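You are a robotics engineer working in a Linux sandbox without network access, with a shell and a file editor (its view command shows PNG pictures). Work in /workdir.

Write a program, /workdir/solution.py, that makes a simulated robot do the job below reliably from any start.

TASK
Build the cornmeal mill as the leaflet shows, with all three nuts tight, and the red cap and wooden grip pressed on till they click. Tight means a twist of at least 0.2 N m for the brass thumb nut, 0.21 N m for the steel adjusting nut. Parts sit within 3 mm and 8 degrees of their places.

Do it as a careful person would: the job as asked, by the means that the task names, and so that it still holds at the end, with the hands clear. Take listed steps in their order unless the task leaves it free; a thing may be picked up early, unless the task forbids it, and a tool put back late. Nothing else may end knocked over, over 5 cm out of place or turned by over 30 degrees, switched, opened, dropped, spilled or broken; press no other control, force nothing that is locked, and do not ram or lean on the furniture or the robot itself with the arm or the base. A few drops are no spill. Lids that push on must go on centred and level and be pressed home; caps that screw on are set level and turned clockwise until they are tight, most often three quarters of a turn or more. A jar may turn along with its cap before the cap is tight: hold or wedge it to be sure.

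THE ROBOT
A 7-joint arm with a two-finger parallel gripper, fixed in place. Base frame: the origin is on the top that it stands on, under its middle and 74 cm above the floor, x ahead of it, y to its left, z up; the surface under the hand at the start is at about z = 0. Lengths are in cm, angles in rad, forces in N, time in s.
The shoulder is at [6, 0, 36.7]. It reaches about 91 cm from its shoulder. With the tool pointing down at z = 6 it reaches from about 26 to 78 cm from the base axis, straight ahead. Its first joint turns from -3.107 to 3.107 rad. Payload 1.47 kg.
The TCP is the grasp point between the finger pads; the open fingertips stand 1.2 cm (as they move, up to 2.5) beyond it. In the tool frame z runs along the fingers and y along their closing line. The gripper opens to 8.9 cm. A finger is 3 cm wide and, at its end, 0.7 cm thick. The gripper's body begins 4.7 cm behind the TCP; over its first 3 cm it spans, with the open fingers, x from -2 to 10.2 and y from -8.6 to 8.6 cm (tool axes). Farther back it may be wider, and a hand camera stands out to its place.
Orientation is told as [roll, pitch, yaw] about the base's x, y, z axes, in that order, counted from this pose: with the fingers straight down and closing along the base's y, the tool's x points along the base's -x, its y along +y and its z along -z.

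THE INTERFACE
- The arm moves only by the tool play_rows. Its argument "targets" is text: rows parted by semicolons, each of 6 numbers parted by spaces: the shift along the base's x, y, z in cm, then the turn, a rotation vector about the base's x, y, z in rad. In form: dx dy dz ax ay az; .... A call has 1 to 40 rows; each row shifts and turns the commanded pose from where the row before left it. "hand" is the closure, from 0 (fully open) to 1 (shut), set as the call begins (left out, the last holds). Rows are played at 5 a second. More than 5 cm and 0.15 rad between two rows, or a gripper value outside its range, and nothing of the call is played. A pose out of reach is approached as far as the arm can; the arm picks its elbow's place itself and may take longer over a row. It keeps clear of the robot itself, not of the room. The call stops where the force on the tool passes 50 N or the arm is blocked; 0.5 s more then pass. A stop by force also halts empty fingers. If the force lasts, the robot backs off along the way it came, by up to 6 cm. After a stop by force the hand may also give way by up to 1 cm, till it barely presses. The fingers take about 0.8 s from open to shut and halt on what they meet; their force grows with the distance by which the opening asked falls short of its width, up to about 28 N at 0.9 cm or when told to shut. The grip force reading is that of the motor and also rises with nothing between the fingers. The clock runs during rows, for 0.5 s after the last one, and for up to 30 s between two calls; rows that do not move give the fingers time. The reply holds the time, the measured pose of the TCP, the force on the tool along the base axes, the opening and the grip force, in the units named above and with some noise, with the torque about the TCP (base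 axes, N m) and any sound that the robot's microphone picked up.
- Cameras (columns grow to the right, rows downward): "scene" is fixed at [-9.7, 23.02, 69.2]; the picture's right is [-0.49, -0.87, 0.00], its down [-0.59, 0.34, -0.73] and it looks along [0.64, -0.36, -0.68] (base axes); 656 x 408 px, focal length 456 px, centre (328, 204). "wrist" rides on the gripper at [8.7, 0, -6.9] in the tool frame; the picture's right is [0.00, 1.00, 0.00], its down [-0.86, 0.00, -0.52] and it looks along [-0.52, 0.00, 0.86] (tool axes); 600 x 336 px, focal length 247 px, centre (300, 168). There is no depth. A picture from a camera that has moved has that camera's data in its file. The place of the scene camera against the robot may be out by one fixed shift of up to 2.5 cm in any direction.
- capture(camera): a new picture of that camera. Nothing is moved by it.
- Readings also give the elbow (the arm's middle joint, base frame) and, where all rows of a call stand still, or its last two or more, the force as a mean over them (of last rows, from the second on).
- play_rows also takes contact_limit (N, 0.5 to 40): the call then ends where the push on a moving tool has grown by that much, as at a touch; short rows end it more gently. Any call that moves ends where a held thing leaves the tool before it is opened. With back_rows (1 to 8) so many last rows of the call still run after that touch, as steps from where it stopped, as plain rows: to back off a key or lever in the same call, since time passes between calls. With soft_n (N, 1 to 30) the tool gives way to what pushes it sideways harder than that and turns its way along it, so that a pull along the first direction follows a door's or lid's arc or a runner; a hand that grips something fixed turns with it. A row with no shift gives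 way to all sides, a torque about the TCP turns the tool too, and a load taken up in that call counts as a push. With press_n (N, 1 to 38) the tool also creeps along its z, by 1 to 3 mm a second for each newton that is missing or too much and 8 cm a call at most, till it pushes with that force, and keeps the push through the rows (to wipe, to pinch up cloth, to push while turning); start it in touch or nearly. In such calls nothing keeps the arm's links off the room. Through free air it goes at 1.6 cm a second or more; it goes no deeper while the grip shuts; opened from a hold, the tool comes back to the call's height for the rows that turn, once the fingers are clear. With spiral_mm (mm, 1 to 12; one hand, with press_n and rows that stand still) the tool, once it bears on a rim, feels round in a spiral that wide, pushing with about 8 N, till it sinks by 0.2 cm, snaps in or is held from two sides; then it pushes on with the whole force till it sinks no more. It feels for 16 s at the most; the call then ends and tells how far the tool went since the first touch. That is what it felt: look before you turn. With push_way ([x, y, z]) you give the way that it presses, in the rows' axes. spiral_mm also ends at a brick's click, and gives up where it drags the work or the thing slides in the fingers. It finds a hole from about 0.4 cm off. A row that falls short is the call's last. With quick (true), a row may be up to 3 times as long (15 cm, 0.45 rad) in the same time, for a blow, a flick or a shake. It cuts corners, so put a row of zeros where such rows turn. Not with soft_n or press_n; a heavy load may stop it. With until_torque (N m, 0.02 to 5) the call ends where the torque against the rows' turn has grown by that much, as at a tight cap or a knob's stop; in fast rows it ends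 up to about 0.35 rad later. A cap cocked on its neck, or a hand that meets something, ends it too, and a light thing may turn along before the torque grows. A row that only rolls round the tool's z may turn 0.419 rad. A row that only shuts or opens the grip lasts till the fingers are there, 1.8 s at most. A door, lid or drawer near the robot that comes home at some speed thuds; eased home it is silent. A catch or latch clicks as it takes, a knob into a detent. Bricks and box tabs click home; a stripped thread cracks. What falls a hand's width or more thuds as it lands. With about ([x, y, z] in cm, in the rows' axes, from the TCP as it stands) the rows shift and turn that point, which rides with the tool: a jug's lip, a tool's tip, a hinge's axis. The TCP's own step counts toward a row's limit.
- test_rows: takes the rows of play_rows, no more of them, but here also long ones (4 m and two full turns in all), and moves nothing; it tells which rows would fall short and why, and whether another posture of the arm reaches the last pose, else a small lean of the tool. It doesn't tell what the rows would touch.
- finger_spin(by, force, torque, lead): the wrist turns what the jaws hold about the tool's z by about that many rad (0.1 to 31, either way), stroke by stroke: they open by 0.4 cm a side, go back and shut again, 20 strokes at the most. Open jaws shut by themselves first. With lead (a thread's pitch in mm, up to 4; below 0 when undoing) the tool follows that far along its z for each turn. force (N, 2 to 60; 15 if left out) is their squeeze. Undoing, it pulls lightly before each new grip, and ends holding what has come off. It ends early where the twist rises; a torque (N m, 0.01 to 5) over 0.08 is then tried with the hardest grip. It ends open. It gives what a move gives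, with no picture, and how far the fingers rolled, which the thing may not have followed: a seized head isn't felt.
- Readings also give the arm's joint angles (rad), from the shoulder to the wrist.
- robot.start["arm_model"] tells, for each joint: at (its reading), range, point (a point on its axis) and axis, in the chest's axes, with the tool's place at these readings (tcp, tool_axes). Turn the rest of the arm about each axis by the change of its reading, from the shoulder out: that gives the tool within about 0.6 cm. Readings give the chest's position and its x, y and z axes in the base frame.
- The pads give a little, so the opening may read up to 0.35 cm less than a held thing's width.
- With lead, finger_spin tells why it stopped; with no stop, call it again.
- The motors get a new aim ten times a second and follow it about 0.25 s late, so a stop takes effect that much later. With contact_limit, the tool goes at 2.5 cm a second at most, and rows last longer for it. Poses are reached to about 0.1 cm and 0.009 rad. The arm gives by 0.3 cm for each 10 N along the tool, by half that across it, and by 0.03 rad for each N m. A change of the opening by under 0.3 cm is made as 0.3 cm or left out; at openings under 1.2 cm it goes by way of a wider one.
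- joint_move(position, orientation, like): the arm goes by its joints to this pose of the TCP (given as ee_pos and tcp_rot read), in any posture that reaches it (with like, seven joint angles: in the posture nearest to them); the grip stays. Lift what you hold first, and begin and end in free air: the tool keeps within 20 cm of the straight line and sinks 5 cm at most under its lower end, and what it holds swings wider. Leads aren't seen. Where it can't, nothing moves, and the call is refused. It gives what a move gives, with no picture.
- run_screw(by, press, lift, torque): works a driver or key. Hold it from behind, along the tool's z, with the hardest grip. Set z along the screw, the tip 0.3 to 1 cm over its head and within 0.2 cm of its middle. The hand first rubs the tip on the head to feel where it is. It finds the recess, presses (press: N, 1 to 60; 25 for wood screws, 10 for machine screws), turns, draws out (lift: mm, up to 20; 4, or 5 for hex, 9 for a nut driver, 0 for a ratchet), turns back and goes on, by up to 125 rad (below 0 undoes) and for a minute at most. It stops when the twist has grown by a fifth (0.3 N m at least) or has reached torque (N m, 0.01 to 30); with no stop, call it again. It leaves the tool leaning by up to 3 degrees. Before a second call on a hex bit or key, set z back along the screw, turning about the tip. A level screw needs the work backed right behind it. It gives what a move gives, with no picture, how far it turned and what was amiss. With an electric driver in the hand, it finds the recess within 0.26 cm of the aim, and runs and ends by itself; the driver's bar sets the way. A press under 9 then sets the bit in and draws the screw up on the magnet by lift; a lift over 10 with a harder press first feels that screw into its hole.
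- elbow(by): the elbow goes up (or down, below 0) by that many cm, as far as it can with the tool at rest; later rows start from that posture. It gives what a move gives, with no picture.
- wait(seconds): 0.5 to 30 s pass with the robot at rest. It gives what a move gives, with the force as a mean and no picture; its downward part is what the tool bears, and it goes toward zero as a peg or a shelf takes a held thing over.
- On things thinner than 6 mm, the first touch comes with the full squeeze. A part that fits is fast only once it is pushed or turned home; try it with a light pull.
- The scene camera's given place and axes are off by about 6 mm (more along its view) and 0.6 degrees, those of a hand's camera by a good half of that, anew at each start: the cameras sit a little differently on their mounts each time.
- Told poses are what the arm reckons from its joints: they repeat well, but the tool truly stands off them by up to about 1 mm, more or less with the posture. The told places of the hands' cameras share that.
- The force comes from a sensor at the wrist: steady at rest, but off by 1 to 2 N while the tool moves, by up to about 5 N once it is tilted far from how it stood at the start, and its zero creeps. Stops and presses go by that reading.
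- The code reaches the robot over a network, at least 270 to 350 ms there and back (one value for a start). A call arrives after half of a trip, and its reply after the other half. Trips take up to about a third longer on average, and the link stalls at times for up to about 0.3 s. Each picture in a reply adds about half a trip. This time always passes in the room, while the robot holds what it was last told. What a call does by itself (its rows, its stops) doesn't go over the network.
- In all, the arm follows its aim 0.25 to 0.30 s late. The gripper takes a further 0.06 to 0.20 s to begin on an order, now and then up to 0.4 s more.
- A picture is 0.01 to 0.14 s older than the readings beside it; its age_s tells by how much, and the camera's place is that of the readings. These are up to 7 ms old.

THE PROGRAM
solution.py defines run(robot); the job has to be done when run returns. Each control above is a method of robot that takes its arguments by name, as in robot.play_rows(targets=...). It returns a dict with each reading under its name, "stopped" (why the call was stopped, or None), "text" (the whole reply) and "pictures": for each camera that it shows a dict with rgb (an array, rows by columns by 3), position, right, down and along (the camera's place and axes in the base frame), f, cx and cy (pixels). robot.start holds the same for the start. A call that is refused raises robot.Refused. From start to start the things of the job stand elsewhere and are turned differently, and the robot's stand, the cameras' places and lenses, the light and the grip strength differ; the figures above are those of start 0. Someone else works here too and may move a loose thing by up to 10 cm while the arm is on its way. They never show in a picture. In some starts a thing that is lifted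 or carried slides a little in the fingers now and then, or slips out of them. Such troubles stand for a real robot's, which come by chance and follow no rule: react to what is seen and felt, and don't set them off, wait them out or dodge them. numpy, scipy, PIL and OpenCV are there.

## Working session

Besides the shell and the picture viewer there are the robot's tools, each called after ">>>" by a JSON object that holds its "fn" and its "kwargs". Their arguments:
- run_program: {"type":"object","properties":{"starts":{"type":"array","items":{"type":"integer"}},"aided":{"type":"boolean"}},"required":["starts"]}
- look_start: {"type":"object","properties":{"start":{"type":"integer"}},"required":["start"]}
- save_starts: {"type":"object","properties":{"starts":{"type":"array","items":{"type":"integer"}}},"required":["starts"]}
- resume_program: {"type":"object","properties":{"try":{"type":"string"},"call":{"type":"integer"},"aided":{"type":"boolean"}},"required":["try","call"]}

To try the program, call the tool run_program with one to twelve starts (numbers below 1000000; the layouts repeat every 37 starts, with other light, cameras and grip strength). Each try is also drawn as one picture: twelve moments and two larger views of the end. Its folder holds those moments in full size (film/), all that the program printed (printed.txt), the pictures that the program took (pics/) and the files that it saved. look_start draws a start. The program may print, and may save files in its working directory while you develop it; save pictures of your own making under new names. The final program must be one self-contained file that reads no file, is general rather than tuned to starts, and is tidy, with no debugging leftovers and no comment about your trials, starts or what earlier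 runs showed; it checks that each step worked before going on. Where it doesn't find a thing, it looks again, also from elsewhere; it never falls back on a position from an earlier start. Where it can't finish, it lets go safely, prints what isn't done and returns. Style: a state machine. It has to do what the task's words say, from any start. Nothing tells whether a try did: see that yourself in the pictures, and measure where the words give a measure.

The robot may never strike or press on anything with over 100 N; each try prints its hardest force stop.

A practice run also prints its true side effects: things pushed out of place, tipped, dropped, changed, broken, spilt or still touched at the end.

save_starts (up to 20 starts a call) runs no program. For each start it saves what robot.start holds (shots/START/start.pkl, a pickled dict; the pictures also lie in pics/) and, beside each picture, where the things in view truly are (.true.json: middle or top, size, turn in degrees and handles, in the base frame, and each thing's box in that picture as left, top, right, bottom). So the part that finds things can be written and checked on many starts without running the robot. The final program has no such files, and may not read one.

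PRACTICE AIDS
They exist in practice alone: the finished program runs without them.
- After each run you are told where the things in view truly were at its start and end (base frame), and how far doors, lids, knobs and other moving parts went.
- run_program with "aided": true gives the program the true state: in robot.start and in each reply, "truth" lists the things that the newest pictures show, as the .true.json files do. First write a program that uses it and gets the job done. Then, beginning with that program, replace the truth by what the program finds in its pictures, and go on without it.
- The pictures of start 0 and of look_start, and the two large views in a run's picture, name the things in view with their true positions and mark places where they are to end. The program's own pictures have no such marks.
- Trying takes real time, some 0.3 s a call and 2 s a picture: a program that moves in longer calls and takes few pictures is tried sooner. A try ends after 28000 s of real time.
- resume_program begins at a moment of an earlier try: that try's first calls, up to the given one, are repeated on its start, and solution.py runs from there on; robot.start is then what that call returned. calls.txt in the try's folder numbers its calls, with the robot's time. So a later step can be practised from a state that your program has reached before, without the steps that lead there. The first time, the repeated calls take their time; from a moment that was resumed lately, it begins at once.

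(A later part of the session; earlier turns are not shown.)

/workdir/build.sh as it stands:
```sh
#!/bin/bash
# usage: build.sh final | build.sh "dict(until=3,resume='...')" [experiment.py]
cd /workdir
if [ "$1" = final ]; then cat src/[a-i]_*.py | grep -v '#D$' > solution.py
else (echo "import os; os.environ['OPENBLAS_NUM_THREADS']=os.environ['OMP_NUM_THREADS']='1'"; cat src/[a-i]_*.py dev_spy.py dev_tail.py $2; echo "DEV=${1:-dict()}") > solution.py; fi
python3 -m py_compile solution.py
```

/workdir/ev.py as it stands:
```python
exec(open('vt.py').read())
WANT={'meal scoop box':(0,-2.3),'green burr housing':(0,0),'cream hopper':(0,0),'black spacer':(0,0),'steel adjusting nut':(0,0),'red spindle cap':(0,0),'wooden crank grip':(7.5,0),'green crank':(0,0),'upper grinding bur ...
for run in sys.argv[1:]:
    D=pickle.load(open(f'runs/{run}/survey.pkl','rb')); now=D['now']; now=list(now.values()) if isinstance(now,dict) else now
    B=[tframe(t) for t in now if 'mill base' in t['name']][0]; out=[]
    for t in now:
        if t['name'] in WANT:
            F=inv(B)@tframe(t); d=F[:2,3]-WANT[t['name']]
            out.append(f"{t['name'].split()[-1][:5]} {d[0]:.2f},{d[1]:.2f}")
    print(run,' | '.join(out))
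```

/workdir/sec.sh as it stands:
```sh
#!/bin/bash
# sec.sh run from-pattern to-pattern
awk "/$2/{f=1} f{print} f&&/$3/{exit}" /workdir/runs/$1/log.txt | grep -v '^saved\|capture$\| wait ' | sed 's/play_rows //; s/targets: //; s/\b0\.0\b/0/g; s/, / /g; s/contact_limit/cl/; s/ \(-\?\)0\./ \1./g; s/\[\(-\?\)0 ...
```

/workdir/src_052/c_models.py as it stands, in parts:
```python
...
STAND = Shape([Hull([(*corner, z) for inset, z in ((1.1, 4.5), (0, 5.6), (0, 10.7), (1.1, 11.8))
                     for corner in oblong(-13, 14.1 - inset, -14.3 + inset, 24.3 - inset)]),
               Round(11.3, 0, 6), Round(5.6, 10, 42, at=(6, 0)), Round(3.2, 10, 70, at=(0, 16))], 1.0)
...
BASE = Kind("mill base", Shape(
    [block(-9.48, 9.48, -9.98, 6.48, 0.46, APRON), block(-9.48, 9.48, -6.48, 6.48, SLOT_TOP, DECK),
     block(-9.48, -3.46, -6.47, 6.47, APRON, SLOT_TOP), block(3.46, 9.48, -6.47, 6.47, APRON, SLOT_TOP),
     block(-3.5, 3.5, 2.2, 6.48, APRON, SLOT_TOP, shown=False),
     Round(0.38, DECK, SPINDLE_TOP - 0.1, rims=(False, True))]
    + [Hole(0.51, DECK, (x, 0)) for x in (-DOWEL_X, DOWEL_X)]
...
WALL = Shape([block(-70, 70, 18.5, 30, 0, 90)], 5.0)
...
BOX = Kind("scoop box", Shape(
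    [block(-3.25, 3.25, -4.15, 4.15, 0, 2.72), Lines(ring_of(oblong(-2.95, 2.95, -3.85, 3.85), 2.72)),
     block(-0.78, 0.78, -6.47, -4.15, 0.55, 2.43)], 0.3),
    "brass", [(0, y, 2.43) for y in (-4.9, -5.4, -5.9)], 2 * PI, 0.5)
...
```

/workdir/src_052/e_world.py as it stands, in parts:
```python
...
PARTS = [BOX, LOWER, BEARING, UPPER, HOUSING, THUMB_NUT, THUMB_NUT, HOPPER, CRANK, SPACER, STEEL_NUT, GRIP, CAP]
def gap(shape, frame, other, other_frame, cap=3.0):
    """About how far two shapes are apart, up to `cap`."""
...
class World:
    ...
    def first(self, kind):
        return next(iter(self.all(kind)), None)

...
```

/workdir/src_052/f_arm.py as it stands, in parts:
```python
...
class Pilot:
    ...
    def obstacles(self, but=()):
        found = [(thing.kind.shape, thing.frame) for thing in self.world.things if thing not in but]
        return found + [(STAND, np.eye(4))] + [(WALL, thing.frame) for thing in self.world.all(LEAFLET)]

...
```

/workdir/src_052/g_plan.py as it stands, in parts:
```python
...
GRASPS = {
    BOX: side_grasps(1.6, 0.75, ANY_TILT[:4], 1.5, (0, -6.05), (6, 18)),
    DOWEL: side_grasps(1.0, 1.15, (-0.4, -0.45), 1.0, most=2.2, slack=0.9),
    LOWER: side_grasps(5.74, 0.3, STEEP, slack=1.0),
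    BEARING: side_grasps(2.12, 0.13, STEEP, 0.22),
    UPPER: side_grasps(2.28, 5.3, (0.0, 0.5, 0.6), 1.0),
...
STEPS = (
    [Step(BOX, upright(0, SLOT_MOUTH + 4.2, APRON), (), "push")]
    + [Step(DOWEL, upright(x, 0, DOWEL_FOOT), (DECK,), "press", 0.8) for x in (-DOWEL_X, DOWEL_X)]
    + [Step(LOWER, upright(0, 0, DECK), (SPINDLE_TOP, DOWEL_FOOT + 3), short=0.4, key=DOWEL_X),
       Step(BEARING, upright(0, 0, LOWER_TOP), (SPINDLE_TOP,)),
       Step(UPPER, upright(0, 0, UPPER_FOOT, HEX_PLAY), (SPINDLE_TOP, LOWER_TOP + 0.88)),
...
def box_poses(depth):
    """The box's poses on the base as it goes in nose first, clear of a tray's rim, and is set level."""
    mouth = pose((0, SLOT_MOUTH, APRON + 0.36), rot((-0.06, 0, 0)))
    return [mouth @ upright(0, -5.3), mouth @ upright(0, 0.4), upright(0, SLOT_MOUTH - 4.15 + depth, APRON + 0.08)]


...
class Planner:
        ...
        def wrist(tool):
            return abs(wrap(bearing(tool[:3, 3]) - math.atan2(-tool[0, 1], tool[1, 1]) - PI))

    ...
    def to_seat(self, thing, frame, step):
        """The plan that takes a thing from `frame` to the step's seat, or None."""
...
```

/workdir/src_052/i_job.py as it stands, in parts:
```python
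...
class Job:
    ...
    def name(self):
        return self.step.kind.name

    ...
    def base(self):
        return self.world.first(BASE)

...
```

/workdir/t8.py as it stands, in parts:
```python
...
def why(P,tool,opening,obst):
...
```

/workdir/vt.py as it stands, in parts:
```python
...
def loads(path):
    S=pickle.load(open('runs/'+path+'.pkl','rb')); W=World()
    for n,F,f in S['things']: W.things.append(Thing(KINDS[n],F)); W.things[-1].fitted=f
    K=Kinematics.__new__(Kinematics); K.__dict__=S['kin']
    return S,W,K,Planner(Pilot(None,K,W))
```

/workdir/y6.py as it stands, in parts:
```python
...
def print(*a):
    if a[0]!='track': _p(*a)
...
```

```bash
cd /workdir && sed -n 317,338p runs/053_start20/calls.txt | tr '\n' ';'; cat dev_spy.py
```

```text
317 588.7 s play_rows;318 590.0 s wait;319 590.3 s capture;320 592.9 s play_rows;321 594.3 s play_rows;322 597.4 s play_rows;323 603.0 s play_rows;324 605.8 s play_rows;325 607.2 s play_rows;326 609.1 s play_rows;327 610.6 s play_rows;328 612.5 s play_rows;329 614.0 s play_rows;330 615.9 s play_rows;331 617.6 s play_rows;332 619.1 s play_rows;333 621.1 s play_rows;334 622.8 s play_rows;335 624.3 s play_rows;336 625.6 s wait;337 625.9 s capture;338 628.7 s play_rows;import builtins,pickle,traceback,os,time
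np.set_printoptions(suppress=True,precision=3,linewidth=200)
cv2.setNumThreads(1)
LOG=open('log.txt','w')
def print(*a): builtins.print(*a,file=LOG,flush=True)
class Spy:
    def __init__(s,r):
        s.r=r; s.start=r.start; s.Refused=r.Refused; s.n=0; s.pics=[]; s.tags=[]; s.state=''; s.truth={}; s.now=[]; s.known=set(); s.opening=r.start.get('opening'); s.note(r.start)
    def note(s,x):
        for t in x.get('truth') or []: s.truth[(t['name'],tuple(t['centre']))]=t
        if x.get('truth'): s.now=x['truth']
    def moved(s):
        out=[]
        for t in s.now:
            k=(t['name'],tuple(t['centre']),t['yaw'],t['tilt'])
            if k not in s.known and s.n>1: out.append(f"{t['name'].split()[-1]}{t['centre']} y{t['yaw']:.0f} t{t['tilt']} z{t['foot_top_z'][0]}")
            s.known.add(k)
        return '|| '+'; '.join(out) if out else ''
    def hold_error(s,job):
        F=job.carried(); c=apply(F,job.thing.kind.shape.middle); t=min(s.now,key=lambda t:norm(t['centre']-c),default=None)
        return t and (t['name'],(t['centre']-c).round(2),t['tilt'])
    def __getattr__(s,name):
        def call(**k):
            s.n+=1
            try: x=getattr(s.r,name)(**k)
            except s.r.Refused as e: print(f'  #{s.n}',name,k,'REFUSED',e); raise
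            s.note(x)
            if name=='capture': s.pics.append((x['pictures']['wrist'],s.opening)); j=s.job; s.tags.append(dict(n=s.n,state=s.state,done=j.done,frame=j.thing and j.thing.frame,held=j.held,grasp=j.plan and j.plan.grasp.__dict__,truth=s.now,things=[(t.kind.name,t.frame,t.fitted) for t in j.world.things])); print(f'  #{s.n} capture'); return x
            s.opening=x['opening']
            if 'targets' in k:
                rows=np.array([r.split() for r in k['targets'].split(';')],float); k=dict(k,targets=(len(rows),rows.sum(0).round(3).tolist()))
            if name=='joint_move': k={'like':np.round(k['like'],2).tolist()}
            extra=[l for l in x['text'].split('\n') if not l.startswith(('time_s','ee_pos','tcp_rot','wrist_force','moment','opening','finger_force','joint angles','elbow','chest','truth','joints allow','mean force','stopped'))]
            print(f'  #{s.n} t{x["time_s"]}',name,str(k).replace("'",''),'->',x['ee_pos'],x['tcp_rot'],'F',x['wrist_force'],'M',x['moment'],'o',x['opening'],x['finger_force'],x['joint angles'] if name=='joint_move' else '',(x['stopped'] or '').replace('the force on the tool changed by as much as was asked; the commanded pose now lies on the row\'s line as far along as the tool got','touch'),' '.join(extra).replace('the force on the tool changed by as much as was asked; the commanded pose now lies on the row\'s line as far along as the tool got','touch')[:400],s.moved())
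            return x
        return call
```

```bash
cd /workdir && ./build.sh "dict(until=9,save=('insert','screw','press','aim','recover','seek','drag','push','check'))"
```

```text
(no output)
```

>>> {"fn": "run_program", "kwargs": {"starts": [20,22,25,29], "aided": true}}

```text
start 20: the program ran to its end; ended at 1161 s after 631 calls; force stops 0; side effects: none; picture: runs/054_start20/film.png
truly, at the start (base frame, cm): cornmeal mill base middle [51.7, -18.5, 10.3], turned -51.0 degrees; meal scoop box middle [33.5, -10.0, 1.8], turned -45.0 degrees; steel dowel middle [40.0, 10.3, 2.2], turned -45.0 degrees; lower grinding burr middle [31.1, 7.8, 1.3], turned -45.0 degrees; bronze bearing middle [36.4, 2.5, 0.9], turned -45.0 degrees; upper grinding burr middle [45.4, 1.3, 4.7], turned -45.0 degrees; green burr housing middle [76.7, -28.6, 3.3], turned -45.0 degrees; cream hopper middle [74.7, -41.5, 2.5], turned -45.0 degrees; green crank middle [47.4, -57.1, 1.8], turned -104.0 degrees; black spacer middle [23.8, -8.3, 0.9], turned 126.0 degrees; brass thumb nut middle [25.5, 2.8, 1.3], turned -45.0 degrees; brass thumb nut middle [30.4, -2.1, 1.3], turned -45.0 degrees; steel adjusting nut middle [18.4, -17.1, 0.7], turned 146.0 degrees; red spindle cap middle [59.8, -36.4, 1.3], turned -45.0 degrees; wooden crank grip middle [65.8, -31.8, 2.8], turned -45.0 degrees
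truly, at the end (base frame, cm): cornmeal mill base middle [51.7, -18.5, 10.3], turned -51.0 degrees; meal scoop box middle [50.5, -19.5, 2.6], turned -50.0 degrees; upper grinding burr middle [53.1, -17.3, 12.4], turned -108.0 degrees; green burr housing middle [53.2, -17.3, 9.1], turned -51.0 degrees; cream hopper middle [74.7, -41.5, 2.5], turned -45.0 degrees; green crank middle [47.4, -57.1, 1.8], turned -104.0 degrees; black spacer middle [23.8, -8.3, 0.9], turned 126.0 degrees; brass thumb nut middle [57.8, -23.1, 7.8], turned 28.0 degrees; brass thumb nut middle [48.3, -11.5, 7.8], turned 150.0 degrees; steel adjusting nut middle [18.4, -17.1, 0.7], turned 146.0 degrees; red spindle cap middle [59.8, -36.4, 1.3], turned -45.0 degrees; wooden crank grip middle [65.8, -31.8, 2.8], turned -45.0 degrees; pale yellow enamel tray middle [70.7, -36.8, 0.6], turned -45.0 degrees; mill leaflet middle [70.5, -0.2, 13.3], turned -45.0 degrees; speckled enamel tray middle [33.9, 0.0, 0.8], turned -45.0 degrees

start 22: the program ran to its end; ended at 229 s after 107 calls; force stops 0; side effects: none; picture: runs/054_start22/film.png
truly, at the start (base frame, cm): cornmeal mill base middle [51.5, 32.4, 10.3], turned 92.0 degrees; meal scoop box middle [30.8, 26.6, 1.8], turned 0.0 degrees; steel dowel middle [16.0, 45.5, 2.2], turned 0.0 degrees; steel dowel middle [21.0, 45.5, 2.2], turned 0.0 degrees; lower grinding burr middle [16.5, 37.5, 1.3], turned 0.0 degrees; bronze bearing middle [24.0, 37.5, 0.9], turned 0.0 degrees; upper grinding burr middle [31.2, 43.0, 4.7], turned 0.0 degrees; green burr housing middle [74.5, 44.0, 3.3], turned 0.0 degrees; cream hopper middle [82.2, 33.5, 2.5], turned 0.0 degrees; green crank middle [79.0, 24.9, 2.2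], turned -4.0 degrees; black spacer middle [21.6, 11.8, 0.5], turned -13.0 degrees; brass thumb nut middle [16.0, 30.0, 1.3], turned 0.0 degrees; brass thumb nut middle [23.0, 30.0, 1.3], turned 0.0 degrees; steel adjusting nut middle [23.0, 23.0, 1.1], turned 0.0 degrees; red spindle cap middle [68.0, 26.5, 1.3], turned 0.0 degrees; wooden crank grip middle [69.0, 34.0, 2.8], turned 0.0 degrees
truly, at the end (base frame, cm): cornmeal mill base middle [51.5, 32.4, 10.3], turned 92.0 degrees; meal scoop box middle [30.8, 26.6, 1.8], turned 0.0 degrees; steel dowel middle [16.0, 45.5, 2.2], turned 0.0 degrees; steel dowel middle [21.0, 45.5, 2.2], turned 0.0 degrees; lower grinding burr middle [16.5, 37.5, 1.3], turned 0.0 degrees; bronze bearing middle [24.0, 37.5, 0.9], turned 0.0 degrees; upper grinding burr middle [31.2, 43.0, 4.7], turned 0.0 degrees; green burr housing middle [74.5, 44.0, 3.3], turned 0.0 degrees; cream hopper middle [82.2, 33.5, 2.5], turned 0.0 degrees; green crank middle [79.0, 24.9, 2.2], turned -4.0 degrees; black spacer middle [21.6, 11.8, 0.5], turned -13.0 degrees; brass thumb nut middle [16.0, 30.0, 1.3], turned 0.0 degrees; brass thumb nut middle [23.0, 30.0, 1.3], turned 0.0 degrees; steel adjusting nut middle [23.0, 23.0, 1.1], turned 0.0 degrees; red spindle cap middle [68.0, 26.5, 1.3], turned 0.0 degrees; wooden crank grip middle [69.0, 34.0, 2.8], turned 0.0 degrees

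start 25: the program ran to its end; ended at 1102 s after 605 calls; force stops 0; side effects: none; picture: runs/054_start25/film.png
truly, at the start (base frame, cm): cornmeal mill base middle [52.7, -10.0, 10.3], turned -132.0 degrees; meal scoop box middle [33.5, -3.0, 1.8], turned -45.0 degrees; steel dowel middle [36.4, 20.9, 2.2], turned -45.0 degrees; steel dowel middle [40.0, 17.3, 2.2], turned -45.0 degrees; lower grinding burr middle [31.1, 14.8, 1.3], turned -45.0 degrees; bronze bearing middle [36.4, 9.5, 0.9], turned -45.0 degrees; upper grinding burr middle [45.4, 8.3, 4.7], turned -45.0 degrees; green burr housing middle [76.7, -21.6, 3.3], turned -45.0 degrees; cream hopper middle [74.7, -34.4, 2.5], turned -45.0 degrees; green crank middle [64.9, -39.8, 2.2], turned -45.0 degrees; black spacer middle [24.1, 1.6, 0.9], turned -20.0 degrees; brass thumb nut middle [25.5, 9.9, 1.3], turned -45.0 degrees; brass thumb nut middle [30.4, 4.9, 1.3], turned -45.0 degrees; steel adjusting nut middle [17.7, -7.4, 0.7], turned 8.0 degrees; red spindle cap middle [59.8, -29.3, 1.3], turned -45.0 degrees; wooden crank grip middle [65.8, -24.7, 2.8], turned -45.0 degrees
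truly, at the end (base frame, cm): cornmeal mill base middle [52.7, -10.0, 10.3], turned -132.0 degrees; upper grinding burr middle [54.1, -11.1, 12.4], turned 52.0 degrees; green burr housing middle [54.0, -11.2, 9.1], turned -132.0 degrees; cream hopper middle [74.7, -34.4, 2.5], turned -45.0 degrees; green crank middle [64.9, -39.8, 2.2], turned -45.0 degrees; black spacer middle [24.1, 1.6, 0.9], turned -20.0 degrees; brass thumb nut middle [49.1, -16.7, 7.8], turned -114.0 degrees; brass thumb nut middle [59.0, -5.5, 7.8], turned 63.0 degrees; steel adjusting nut middle [17.7, -7.4, 0.7], turned 8.0 degrees; red spindle cap middle [59.8, -29.3, 1.3], turned -45.0 degrees; wooden crank grip middle [65.8, -24.7, 2.8], turned -45.0 degrees; pale yellow enamel tray middle [70.7, -29.7, 0.6], turned -45.0 degrees; mill leaflet middle [70.5, 6.9, 13.3], turned -45.0 degrees; speckled enamel tray middle [33.9, 7.1, 0.8], turned -45.0 degrees

start 29: the program ran to its end; ended at 1215 s after 651 calls; force stops 0; side effects: none; picture: runs/054_start29/film.png
truly, at the start (base frame, cm): cornmeal mill base middle [49.1, 30.4, 10.3], turned 7.0 degrees; meal scoop box middle [30.8, 26.6, 1.8], turned 0.0 degrees; steel dowel middle [16.0, 45.5, 2.2], turned 0.0 degrees; steel dowel middle [21.0, 45.5, 2.2], turned 0.0 degrees; lower grinding burr middle [16.5, 37.5, 1.3], turned 0.0 degrees; bronze bearing middle [24.0, 37.5, 0.9], turned 0.0 degrees; upper grinding burr middle [31.2, 43.0, 4.7], turned 0.0 degrees; green burr housing middle [74.5, 44.0, 3.3], turned 0.0 degrees; cream hopper middle [82.2, 33.5, 2.5], turned 0.0 degrees; green crank middle [78.4, 13.6, 1.8], turned -8.0 degrees; black spacer middle [23.5, 22.1, 0.9], turned 0.0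 degrees; brass thumb nut middle [16.0, 30.0, 1.3], turned 0.0 degrees; brass thumb nut middle [23.0, 30.0, 1.3], turned 0.0 degrees; steel adjusting nut middle [24.2, 12.1, 0.7], turned -70.0 degrees; red spindle cap middle [68.0, 26.5, 1.3], turned 0.0 degrees; wooden crank grip middle [69.0, 34.0, 2.8], turned 0.0 degrees
truly, at the end (base frame, cm): cornmeal mill base middle [49.1, 30.4, 10.3], turned 7.0 degrees; meal scoop box middle [49.3, 28.9, 2.6], turned 7.0 degrees; upper grinding burr middle [48.9, 32.1, 12.4], turned 10.0 degrees; green burr housing middle [48.9, 32.3, 9.1], turned -173.0 degrees; cream hopper middle [82.2, 33.5, 2.5], turned 0.0 degrees; green crank middle [78.4, 13.6, 1.8], turned -8.0 degrees; black spacer middle [23.5, 22.1, 0.9], turned 0.0 degrees; brass thumb nut middle [56.3, 33.1, 7.8], turned 39.0 degrees; brass thumb nut middle [41.4, 31.2, 7.8], turned 68.0 degrees; steel adjusting nut middle [24.2, 12.1, 0.7], turned -70.0 degrees; red spindle cap middle [68.0, 26.5, 1.3], turned 0.0 degrees; wooden crank grip middle [69.0, 34.0, 2.8], turned 0.0 degrees; pale yellow enamel tray middle [76.0, 34.0, 0.6], turned 0.0 degrees; mill leaflet middle [50.0, 59.8, 13.3], turned 0.0 degrees; speckled enamel tray middle [24.0, 34.0, 0.8], turned 0.0 degrees
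```

```bash
cd /workdir && cat > solution.py <<'E'
def run(robot):
    s=robot.start
    print({k:s[k] for k in ('time_s','ee_pos','tcp_rot','wrist_force','moment','opening','stopped')})
    x=robot.capture(camera='wrist')
    print([ (t['name'],t['centre'],t['yaw'],t['tilt'],t['foot_top_z']) for t in x['truth'] if 'housing' in t['name'] or 'base' in t['name']])
E
```

```text
(no output)
```

>>> {"fn": "resume_program", "kwargs": {"try": "053_start20", "call": 324, "aided": true}}

```text
start 20: the program ran to its end; ended at 606 s after 1 calls; force stops 0; side effects: mill case is still touched; picture: runs/055_start20/film.png
truly, at the start (base frame, cm): cornmeal mill base middle [51.7, -18.5, 10.3], turned -51.0 degrees; meal scoop box middle [33.5, -10.0, 1.8], turned -45.0 degrees; steel dowel middle [40.0, 10.3, 2.2], turned -45.0 degrees; lower grinding burr middle [31.1, 7.8, 1.3], turned -45.0 degrees; bronze bearing middle [36.4, 2.5, 0.9], turned -45.0 degrees; upper grinding burr middle [45.4, 1.3, 4.7], turned -45.0 degrees; green burr housing middle [76.7, -28.6, 3.3], turned -45.0 degrees; cream hopper middle [74.7, -41.5, 2.5], turned -45.0 degrees; green crank middle [47.4, -57.1, 1.8], turned -104.0 degrees; black spacer middle [23.8, -8.3, 0.9], turned 126.0 degrees; brass thumb nut middle [25.5, 2.8, 1.3], turned -45.0 degrees; brass thumb nut middle [30.4, -2.1, 1.3], turned -45.0 degrees; steel adjusting nut middle [18.4, -17.1, 0.7], turned 146.0 degrees; red spindle cap middle [59.8, -36.4, 1.3], turned -45.0 degrees; wooden crank grip middle [65.8, -31.8, 2.8], turned -45.0 degrees
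truly, at the end (base frame, cm): cornmeal mill base middle [51.7, -18.5, 10.3], turned -51.0 degrees; meal scoop box middle [50.5, -19.5, 2.6], turned -50.0 degrees; upper grinding burr middle [53.1, -17.3, 12.4], turned -108.0 degrees; green burr housing middle [53.1, -17.2, 11.9], turned -47.0 degrees; cream hopper middle [74.7, -41.5, 2.5], turned -45.0 degrees; green crank middle [47.4, -57.1, 1.8], turned -104.0 degrees; black spacer middle [23.8, -8.3, 0.9], turned 126.0 degrees; brass thumb nut middle [25.5, 2.8, 1.3], turned -45.0 degrees; brass thumb nut middle [30.4, -2.1, 1.3], turned -45.0 degrees; steel adjusting nut middle [18.4, -17.1, 0.7], turned 146.0 degrees; red spindle cap middle [59.8, -36.4, 1.3], turned -45.0 degrees; wooden crank grip middle [65.8, -31.8, 2.8], turned -45.0 degrees; mill leaflet middle [70.5, -0.2, 13.3], turned -45.0 degrees; speckled enamel tray middle [33.9, 0.0, 0.8], turned -45.0 degrees; pale yellow enamel tray middle [70.7, -36.8, 0.6], turned -45.0 degrees
{'time_s': 605.8, 'ee_pos': [53.1, -16.61, 16.28], 'tcp_rot': [0.0, 0.597, 1.735], 'wrist_force': [-0.2, -0.1, -2.0], 'moment': [0.02, -0.02, 0.01], 'opening': 5.08, 'stopped': None}
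[('cornmeal mill base', [51.7, -18.5, 10.3], -51.0, 0, [0.0, 20.5]), ('green burr housing', [53.1, -17.2, 11.9], -47.0, 0, [8.9, 14.9])]
```

```bash
cd /workdir && ./sec.sh 054_start20 'aim housing' 'check housing' | cut -c1-260 | head -40
```

```text
== aim housing
 #313 t583.2 {(7 [-.057 -.101 20.868 .002 0 -.002])} -> [76.5 -28.11 31.12] [0 .599 1.833] F [-.4 -.4 -2.0] M [.05 -.04 .02] o 5.17 27.5 || housing[76.6 -28.7 27.1] y-45 t0 z24.2
 #314 t585.0 joint_move {like: [-.05 .44 -.13 1.58 -.61 1.01 1.55]} -> [66.59 -20.24 33.12] [0 .597 1.732] F [0 -.2 -2.3] M [0 -.01 0] o 5.17 27.4 [-.031 .44 -.152 1.578 -.599 1.011 1.543] || housing[66.6 -20.8 29.1] y-51 t0 z26.2
 #315 t586.9 joint_move {like: [-.01 -.03 -.02 2.21 -.73 .97 1.82]} -> [52.22 -11.82 31.29] [-.002 .592 1.733] F [-.1 -.3 -2.0] M [.04 -.01 0] o 5.17 27.5 [.089 -.028 -.113 2.211 -.728 .972 1.81] || housing[52.2 -12.4 27.2] y-51 t0 z24.2
 #316 t588.0 {(1 [0 -0 -2.38 -0 0 0])} -> [52.22 -11.9 28.86] [-.004 .592 1.731] F [-.1 -.3 -2.2] M [.03 0 .01] o 5.17 27.6 || housing[52.2 -12.5 24.8] y-51 t0 z21.8
track .7 .69 [-.036 -.034 .01 .007 -.004 .001] 
base .73 [.033 .066 .004] [-. -. .]
 #319 t592.1 {(5 [.845 -4.864 .004])} -> [53.12 -16.7 28.86] [-.005 .599 1.731] F [-.2 -.2 -2.4] M [.01 -.02 .01] o 5.17 27.8 || housing[53.1 -17.3 24.8] y-51 t0 z21.9
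== insert housing
true hold ('green burr housing' array([-.11 -.07 -.04]) 0)
 #320 t593.5 {(3 [0 0 -1.2]) cl: 5} -> [53.12 -16.69 27.68] [-.005 .599 1.731] F [-.1 .1 -1.6] M [.03 -.02 .02] o 5.17 27.6 || housing[53.2 -17.3 23.6] y-51 t0 z20.7
 #321 t596.6 {(11 [0 0 -.8]) cl: 3.5} -> [53.09 -16.67 26.88] [-.005 .599 1.731] F [-.2 .1 -1.8] M [.01 -.01 .01] o 5.17 28.4 || housing[53.1 -17.3 22.8] y-51 t0 z19.9
 #322 t602.0 {(23 [0 0 -9.95]) cl: 5} -> [53.18 -16.75 17.05] [-.005 .599 1.731] F [-.2 -.1 -1.9] M [.03 -.02 0] o 5.17 28.0 || housing[53.2 -17.3 13.0] y-51 t0 z10.1
 #323 t604.9 {(10 [0 0 -.8]) cl: 3.5} -> [53.13 -16.69 16.21] [-.005 .599 1.731] F [-.1 -.1 -2.0] M [.02 -.01 .01] o 5.17 27.3 || housing[53.2 -17.3 12.2] y-51 t0 z9.2
 #324 t606.2 {(2 [0 0 -.5]) cl: 5} -> [53.12 -16.72 15.75] [-.005 .599 1.731] F [-.3 -.6 -2.4] M [.04 -.04 .02] o 5.17 27.3 || housing[53.2 -17.3 11.7] y-51 t0 z8.8
 #325 t609.3 {(11 [0 0 -.8]) cl: 3.5} -> [53.09 -16.72 14.89] [-.005 .599 1.731] F [0 -.2 -2.2] M [.02 .01 0] o 5.17 27.7 || housing[53.1 -17.3 10.8] y-51 t0 z7.9
 #326 t611.0 {(4 [0 0 -1.42]) cl: 5} -> [53.09 -16.71 13.55] [-.005 .599 1.731] F [.5 -.1 -2.5] M [-.03 .05 -.04] o 5.17 27.9 || housing[53.1 -17.3 9.5] y-51 t0 z6.6
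 #327 t613.4 {(8 [0 0 -.6]) cl: 3.5} -> [53.13 -16.75 13.16] [-.005 .597 1.731] F [-.1 -.4 -1.9] M [.05 .04 -.04] o 5.17 27.5 row 8: touch || housing[53.2 -17.3 9.1] y-50 t0 z6.2
lowered [ .023 -.042 .048] [-.1 -.4 -1.9]
lowered [ .023 -.042 .048] [-.1 -.4 -1.9]
lowered [ .023 -.042 .048] [-.1 -.4 -1.9]
== release housing
true hold ('green burr housing' array([-.02 -.03 -.04]) 0)
 #328 t615.5 {(4 [0 0 0]) hand: .2584269662921349} -> [53.11 -16.71 13.17] [-.005 .597 1.731] F [0 -.4 .1] M [.05 .01 0] o 6.59 0 || housing[53.2 -17.3 9.1] y-51 t0 z6.2
 #329 t617.3 {(4 [.008 -.039 2.5 -0 -.002 -.001])} -> [53.09 -16.77 15.6] [-.005 .597 1.731] F [-.4 -.2 -.7] M [-.03 -.05 .02] o 6.59 .1 
== check housing
```

```bash
cd /workdir; ./sec.sh 054_start29 'slide scoop' 'choose dowel' | cut -c1-260 | head -40; python3 ev.py 054_start29 054_start20 054_start25; ls runs/054_start22; cat t8.py
```

```text
== slide scoop box
 #65 t125.4 {(3 [-.017 -.007 8.948 -.001 .004 .002])} -> [30.65 21.78 15.61] [.004 0 1.578] F [.2 .5 .4] M [-.1 .04 0] o 1.59 28.3 || box[30.7 26.5 13.7] y0 t0 z12.3
 #66 t127.8 joint_move {like: [.36 .29 -.02 2.21 -.09 .65 1.85]} -> [50.9 14.9 15.63] [0 .06 1.693] F [-.6 .6 -.1] M [-.11 -.09 -.01] o 1.59 27.9 [.374 .29 -.035 2.215 -.079 .651 1.85] || box[50.4 19.5 13.5] y7 t3 z11.8
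 #67 t129.6 {(1 [.015 .004 -1.109 -0 -0 -0])} -> [51.01 14.83 14.56] [0 .058 1.693] F [-.5 .2 -.2] M [-.06 -.07 .01] o 1.59 27.8 || box[50.5 19.4 12.4] y7 t3 z10.7
track .61 .63 [-.006 .024 -.034 .002 -.008 -.004] 
base .83 [-.017 .002 -.036] [ .001 . -. ]
 #70 t135.3 {(7 [0 0 -7.0]) cl: 5} -> [51.04 14.87 7.52] [0 .059 1.693] F [-.4 .3 -.1] M [-.07 -.05 0] o 1.59 27.8 || box[50.6 19.4 5.4] y7 t3 z3.6
 #71 t137.2 {(5 [0 0 -2.0]) cl: 5} -> [51.03 14.87 5.47] [0 .059 1.693] F [-.4 .1 -.2] M [-.04 -.07 0] o 1.59 28.2 || box[50.6 19.5 3.3] y7 t3 z1.6
 #72 t142.0 {(20 [-.718 5.644 -.342]) cl: 5} -> [50.23 20.45 5.13] [0 .059 1.695] F [-.3 .3 0] M [-.06 -.05 0] o 1.59 28.1 || box[49.7 25.0 3.0] y7 t3 z1.2
 #73 t144.2 {(7 [-.22 1.726 -.606 .06 .008 0]) cl: 5} -> [50.07 22.28 4.48] [0 -.003 1.696] F [.3 .2 .3] M [-.03 .02 -.02] o 1.59 27.8 || box[49.5 27.0 2.6] y7 t0 z1.2
== release scoop box
true hold ('meal scoop box' array([ .03 -.03 .08]) 0)
 #74 t146.3 {(4 [0 0 0]) hand: .6629213483146068} -> [50.06 22.26 4.47] [0 -.003 1.695] F [0 .1 .4] M [-.02 -.01 -.01] o 3.0 0 
 #75 t147.9 {(4 [-.035 .044 2.44 .003 0 -.001])} -> [49.97 22.2 6.92] [0 -.003 1.695] F [-.2 .3 .3] M [-.05 -.03 0] o 3.0 .1 
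== push scoop box
 #76 t150.4 {(4 [0 0 0]) hand: 1.0} -> [50.01 22.23 6.9] [0 -.003 1.695] F [-.2 0 .2] M [0 -.04 -.01] o 0 21.8 
 #77 t151.7 {(1 [-.148 -.08 2.874 -.001 .003 0])} -> [49.84 22.14 9.71] [0 -.003 1.695] F [-.3 .5 .5] M [-.06 -.04 -.01] o 0 21.9 
 #78 t152.9 joint_move {like: [.41 .45 0 2.18 -0 .51 1.86]} -> [50.48 19.45 9.9] [0 -.003 1.695] F [.1 .2 .5] M [-.03 .02 -.02] o 0 21.7 [.4 .452 .01 2.183 -.002 .504 1.857] 
 #79 t154.1 {(1 [.002 .001 -2.928])} -> [50.46 19.47 6.95] [0 -.003 1.696] F [-.1 .3 .7] M [-.03 -.02 0] o 0 22.0 
 #80 t156.1 {(5 [0 0 -2.5]) cl: 5} -> [50.43 19.45 4.44] [.002 -.004 1.695] F [-.1 .4 .2] M [-.06 -.02 0] o 0 22.3 
 #81 t158.3 {(7 [-.258 2.028 0]) cl: 8} -> [50.16 21.52 4.44] [0 -.002 1.695] F [-.4 -.1 .5] M [-.02 -.08 0] o 0 21.7 || box[49.3 28.4 2.6] y7 t0 z1.2
 #82 t161.0 {(9 [-.063 .496 0]) cl: 8} -> [50.07 22.01 4.41] [0 -.003 1.696] F [-.2 -.2 .2] M [0 -.05 -.01] o 0 21.8 || box[49.3 28.9 2.6] y7 t0 z1.2
pushed -.03351002559121798
 #83 t162.4 {(3 [.101 -.794 .3])} -> [50.19 21.22 4.8] [0 -.004 1.695] F [.1 .4 .3] M [-.05 .01 0] o 0 21.3 
== check scoop box
 #84 t164.1 {(4 [0 0 6.0])} -> [50.13 21.22 10.73] [0 -.004 1.695] F [.1 -.2 0] M [.02 .01 0] o 0 22.0 
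check .64 [-. . .] .012 .01
== advance scoop box
== choose dowel
054_start29 box 0.02,0.19 | burr 0.11,-0.05 | beari 0.02,0.06 | burr 0.01,-0.04 | housi 0.03,0.16 | hoppe 33.23,-2.71 | crank 23.75,-21.12 | space -26.42,-6.87 | nut -26.94,-16.88 | cap 18.28,-7.92 | grip 12.69,-0.60
054_start20 box 0.00,0.14 | burr 0.09,0.11 | beari -0.05,0.09 | burr -0.05,0.09 | housi 0.01,0.17 | hoppe 32.35,1.65 | crank 25.25,-26.67 | space -25.48,-17.01 | nut -22.04,-26.75 | cap 19.01,-6.72 | grip 11.71,0.84
054_start25 box -0.01,0.07 | burr -0.05,0.09 | beari -0.05,-0.05 | burr -0.12,0.03 | housi 0.02,0.02 | hoppe 3.41,30.93 | crank 13.80,23.86 | space 10.52,-30.77 | nut 21.49,-29.50 | cap 9.59,16.44 | grip -5.34,17.82
calls.txt
film
film.png
log.txt
pics
printed.txt
solution.py
st_106.pkl
st_50.pkl
st_57.pkl
st_64.pkl
st_71.pkl
st_78.pkl
st_85.pkl
st_92.pkl
st_99.pkl
survey.pkl
from vt import *
def why(P,tool,opening,obst):
    q=P.kinematics.solve(tool)
    if q is None: return 'ik'
    if P.kinematics.solve(shifted(tool,6*UP),q) is None: return 'ik6'
    names={id(t.kind.shape):t.kind.name[:5] for t in P.world.things}; names[id(STAND)]='stand'; names[id(WALL)]='wall'
    r=[(P.pilot.arm_room(q,obst)-.5,'arm')]
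    for sh,F in obst:
        r.append((gap(hand(opening),tool,sh,F),'h:'+names[id(sh)])); r.append((gap(pads(opening),shifted(tool,UP),sh,F),'p:'+names[id(sh)]))
        if F[2,3]<3 and sh is not BASE.shape: r.append((gap(pads(opening),tool,sh,F),'P:'+names[id(sh)]))
    m=min(r); return '%s%.2f(%.1f)'%(m[1],m[0],q[6])
if __name__=='__main__':
    W,D=loadw('010_start18'); K=Kinematics(D['start']); P=Planner(Pilot(None,K,W)); base=W.first(BASE).frame
    rack=W.first(RACK); W.things+=[Thing(DOWEL,rack.frame@upright(x,0,.3)) for x in (-2.5,2.5)]
    th=W.first(DOWEL); print('dowel pick',[why(P,th.frame@g.frame,g.loose,P.pilot.obstacles()) for g in list(GRASPS[DOWEL][0].values())[::3]])
    print('dowel put',[why(P,base@STEPS[1].seat@g.frame,1.0,P.pilot.obstacles()) for g in list(GRASPS[DOWEL][0].values())])
    th=W.first(LOWER); print('lower',[why(P,th.frame@g.frame,g.loose,P.pilot.obstacles()) for g in list(GRASPS[LOWER][0].values())])
    for k in (LOWER,BEARING,HOUSING):
        st=[s for s in STEPS if s.kind is k][0]
        print(k.name,[[why(P,base@st.seat@upright(z=z)@r[0].frame,r[0].loose,P.pilot.obstacles()) for z in (0,.7)] for r in GRASPS[k]])
    W.things=[t for t in W.things if t.kind not in (THUMB_NUT,LOWER,BOX,BEARING)]
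    th=W.first(SPACER); print(apply(inv(W.first(GREY_TRAY).frame),th.position))
    for r in GRASPS[SPACER][::2]: print('spacer',[why(P,th.frame@g.frame,g.loose,P.pilot.obstacles()) for g in list(r.values())])
```

```bash
cd /workdir && python3 -c "
from PIL import Image, ImageDraw
import glob
fs=sorted(glob.glob('runs/054_start22/pics/*wrist.png'))
print(fs[:14])
W=Image.new('RGB',(1200,336*2))
for i,f in enumerate([fs[k] for k in (1,5,8,13)]):
    im=Image.open(f).convert('RGB')
    W.paste(im,(600*(i%2),336*(i//2)))
W.save('v.png')"
```

```text
['runs/054_start22/pics/000_wrist.png', 'runs/054_start22/pics/005_wrist.png', 'runs/054_start22/pics/008_wrist.png', 'runs/054_start22/pics/012_wrist.png', 'runs/054_start22/pics/015_wrist.png', 'runs/054_start22/pics/021_wrist.png', 'runs/054_start22/pics/027_wrist.png', 'runs/054_start22/pics/032_wrist.png', 'runs/054_start22/pics/037_wrist.png', 'runs/054_start22/pics/042_wrist.png', 'runs/054_start22/pics/047_wrist.png', 'runs/054_start22/pics/052_wrist.png', 'runs/054_start22/pics/056_wrist.png', 'runs/054_start22/pics/060_wrist.png']
```

View /workdir/v.png

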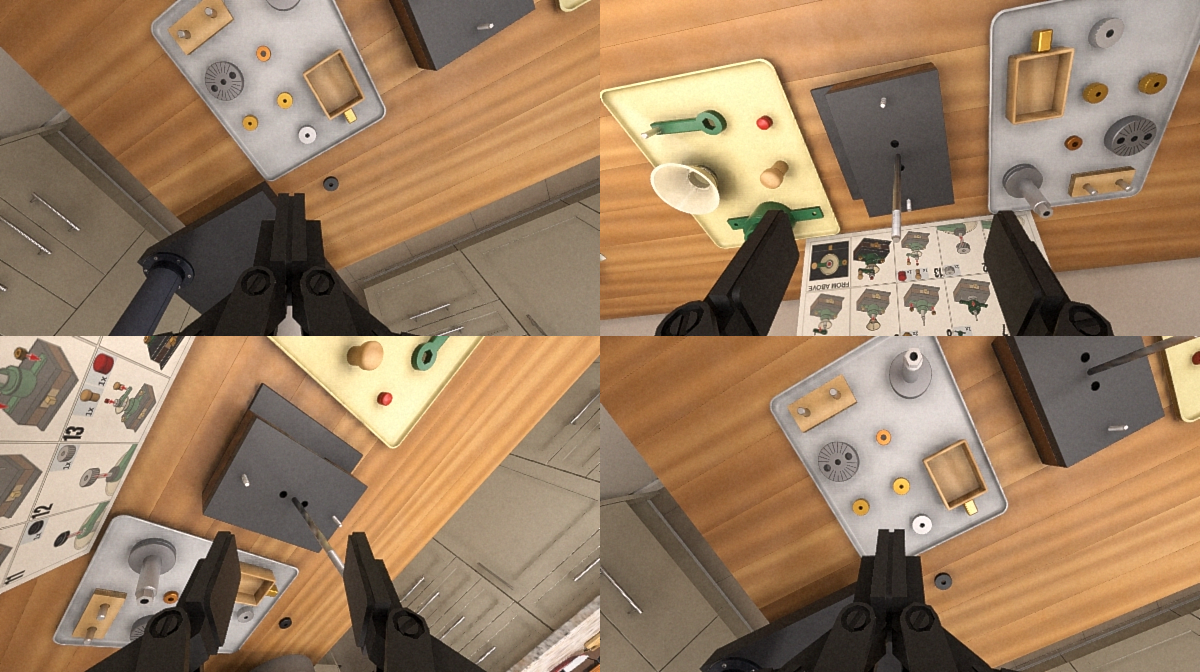

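```bash
cd /workdir && python3 ev.py $(cd runs; ls -d 050_* 051_* 052_* 2>/dev/null) 2>&1 | cut -c1-32; cat > z7.py <<'E'
from t8 import *
S,W,K,P=loads('054_start22/st_50')
box=W.first(BOX); base=W.first(BASE).frame
names={id(t.kind.shape):t.kind.name[:5] for t in W.things}; names[id(STAND)]='stand'; names[id(WALL)]='wall'
for depth in (6.5,5.6,4.7):
    poses=[base@e for e in box_poses(depth)]
    for F in poses:
        print(depth,min((round(gap(BOX.shape,F,sh,G),2),names[id(sh)]) for sh,G in P.pilot.obstacles((box,W.first(BASE)))),[why(P,F@g.frame,1.6,P.pilot.obstacles((box,))) for r in GRASPS[BOX] for g in r.values()])
for t in list(W.things):
    if t.kind in PARTS and t is not box:
        W.things.remove(t); t0=time.time(); print(t.kind.name,bool(P.to_seat(box,box.frame,STEPS[0])),round(time.time()-t0,2)); W.things.append(t)
E
OMP_NUM_THREADS=1 python3 z7.py
```

```text
050_start17 box -0.01,0.13 | bur
050_start38 box 0.04,0.10 | burr
050_start42 box 0.00,0.10 | burr
050_start43 box 0.11,0.00 | burr
050_start44 box 0.18,0.05 | burr
050_start45 box 0.14,0.18 | burr
051_start38 box 0.04,-0.00 | bur
052_start37 box 0.16,0.00 | burr
052_start38 box 0.04,0.10 | burr
052_start39 box -0.03,-0.03 | bu
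052_start41 box -0.10,0.14 | bur
052_start46 box 0.14,0.00 | burr
052_start48 box 0.05,-0.17 | bur
052_start49 box 0.07,0.04 | burr
052_start50 box 0.03,0.00 | burr
6.5 (-0.29, 'woode') ['p:woode-0.46(0.5)', 'p:woode-0.46(-2.6)', 'P:woode-0.43(0.6)', 'ik', 'ik', 'P:woode-0.43(-2.4)', 'arm-0.81(0.8)', 'ik']
6.5 (1.2, 'yello') ['P:yello1.39(0.5)', 'h:mill 0.06(-2.5)', 'arm-0.52(0.7)', 'P:yello1.26(-2.6)', 'P:yello1.26(0.4)', 'arm-0.52(-2.3)', 'arm-2.64(0.8)', 'ik']
6.5 (2.95, 'yello') ['h:mill 1.78(0.5)', 'h:mill -0.78(-2.5)', 'arm-0.75(0.7)', 'h:mill 1.56(-2.6)', 'P:yello1.81(0.4)', 'arm-0.75(-2.3)', 'arm-2.55(0.8)', 'ik']
5.6 (-0.29, 'woode') ['p:woode-0.46(0.5)', 'p:woode-0.46(-2.6)', 'P:woode-0.43(0.6)', 'ik', 'ik', 'P:woode-0.43(-2.4)', 'arm-0.81(0.8)', 'ik']
5.6 (1.2, 'yello') ['P:yello1.39(0.5)', 'h:mill 0.06(-2.5)', 'arm-0.52(0.7)', 'P:yello1.26(-2.6)', 'P:yello1.26(0.4)', 'arm-0.52(-2.3)', 'arm-2.64(0.8)', 'ik']
5.6 (2.08, 'yello') ['P:yello1.02(0.5)', 'h:mill -0.30(-2.5)', 'arm-0.59(0.7)', 'P:yello1.03(-2.6)', 'P:yello1.03(0.4)', 'arm-0.59(-2.3)', 'arm-2.55(0.8)', 'ik']
4.7 (-0.29, 'woode') ['p:woode-0.46(0.5)', 'p:woode-0.46(-2.6)', 'P:woode-0.43(0.6)', 'ik', 'ik', 'P:woode-0.43(-2.4)', 'arm-0.81(0.8)', 'ik']
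4.7 (1.2, 'yello') ['P:yello1.39(0.5)', 'h:mill 0.06(-2.5)', 'arm-0.52(0.7)', 'P:yello1.26(-2.6)', 'P:yello1.26(0.4)', 'arm-0.52(-2.3)', 'arm-2.64(0.8)', 'ik']
4.7 (1.23, 'yello') ['P:yello0.76(0.5)', 'h:mill 0.50(-2.5)', 'arm0.31(0.7)', 'P:yello0.66(-2.6)', 'P:yello0.66(0.4)', 'h:mill -1.04(-2.3)', 'arm-2.55(0.8)', 'ik']Traceback (most recent call last):
  File "/workdir/z7.py", line 11, in <module>
    W.things.remove(t); t0=time.time(); print(t.kind.name,bool(P.to_seat(box,box.frame,STEPS[0])),round(time.time()-t0,2)); W.things.append(t)
                                                                             ^^^^^^^^^
AttributeError: 'NoneType' object has no attribute 'frame'
```

```bash
cd /workdir && cat runs/053_start25/printed.txt; ls runs/053_start25/pics/*.png | sed 's/.*\///;s/_wrist.png//' | tr '\n' ' '
```

```text
aim: the arm was stopped on its way (the held thing left the tool; the commanded pose is now the measured one)
seek: the thumb nut is not in sight
approach: the thumb nut is not where it was
approach: the thumb nut is not where it was
approach: the thumb nut is not where it was
approach: the thumb nut is not where it was
approach: the thumb nut is not where it was
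Not done: thumb nut, hopper, crank, spacer, adjusting nut, wooden grip, red cap.
000_scene.png 000 007 010 014 018 023 029 034 039 044 049 054 058 062 065 070 074 080 093 114 121 124 130 138 182 186 191 200 245 248 254 261 277 284 287 293 299 304 315 323 326 331 342 358 364 367 372 380 395 401 404 409 419 424 541 544 550 554 563 566 571 580 583 587 590 595 598 601 604 608 612 615 618 621 625 631 636 639 643 646 651 654 657 660 663 668 671 674 677 682 687 690 694 697 703 706 709 712 715 719 722 725 728 732 739 744 748 751 755 758 763 767 770 773 776 780 783 786 789 793 800 805 809 812 816 819 824 827 830 833 836 841 844 847 850 854 860 865 869 872 877 880 885 888 891 894 897 901 904 907 910 915 
```

```bash
cd /workdir && python3 -c "
from PIL import Image, ImageDraw
ns=[554,563,566,571,580,583,587,590,636,639,643,646]
W=Image.new('RGB',(1800,336*4))
for i,n in enumerate(ns):
    im=Image.open(f'runs/053_start25/pics/{n:03d}_wrist.png').convert('RGB'); ImageDraw.Draw(im).text((5,5),str(n),fill='red')
    W.paste(im,(600*(i%3),336*(i//3)))
W.save('v.png')"
```

```text
(no output)
```

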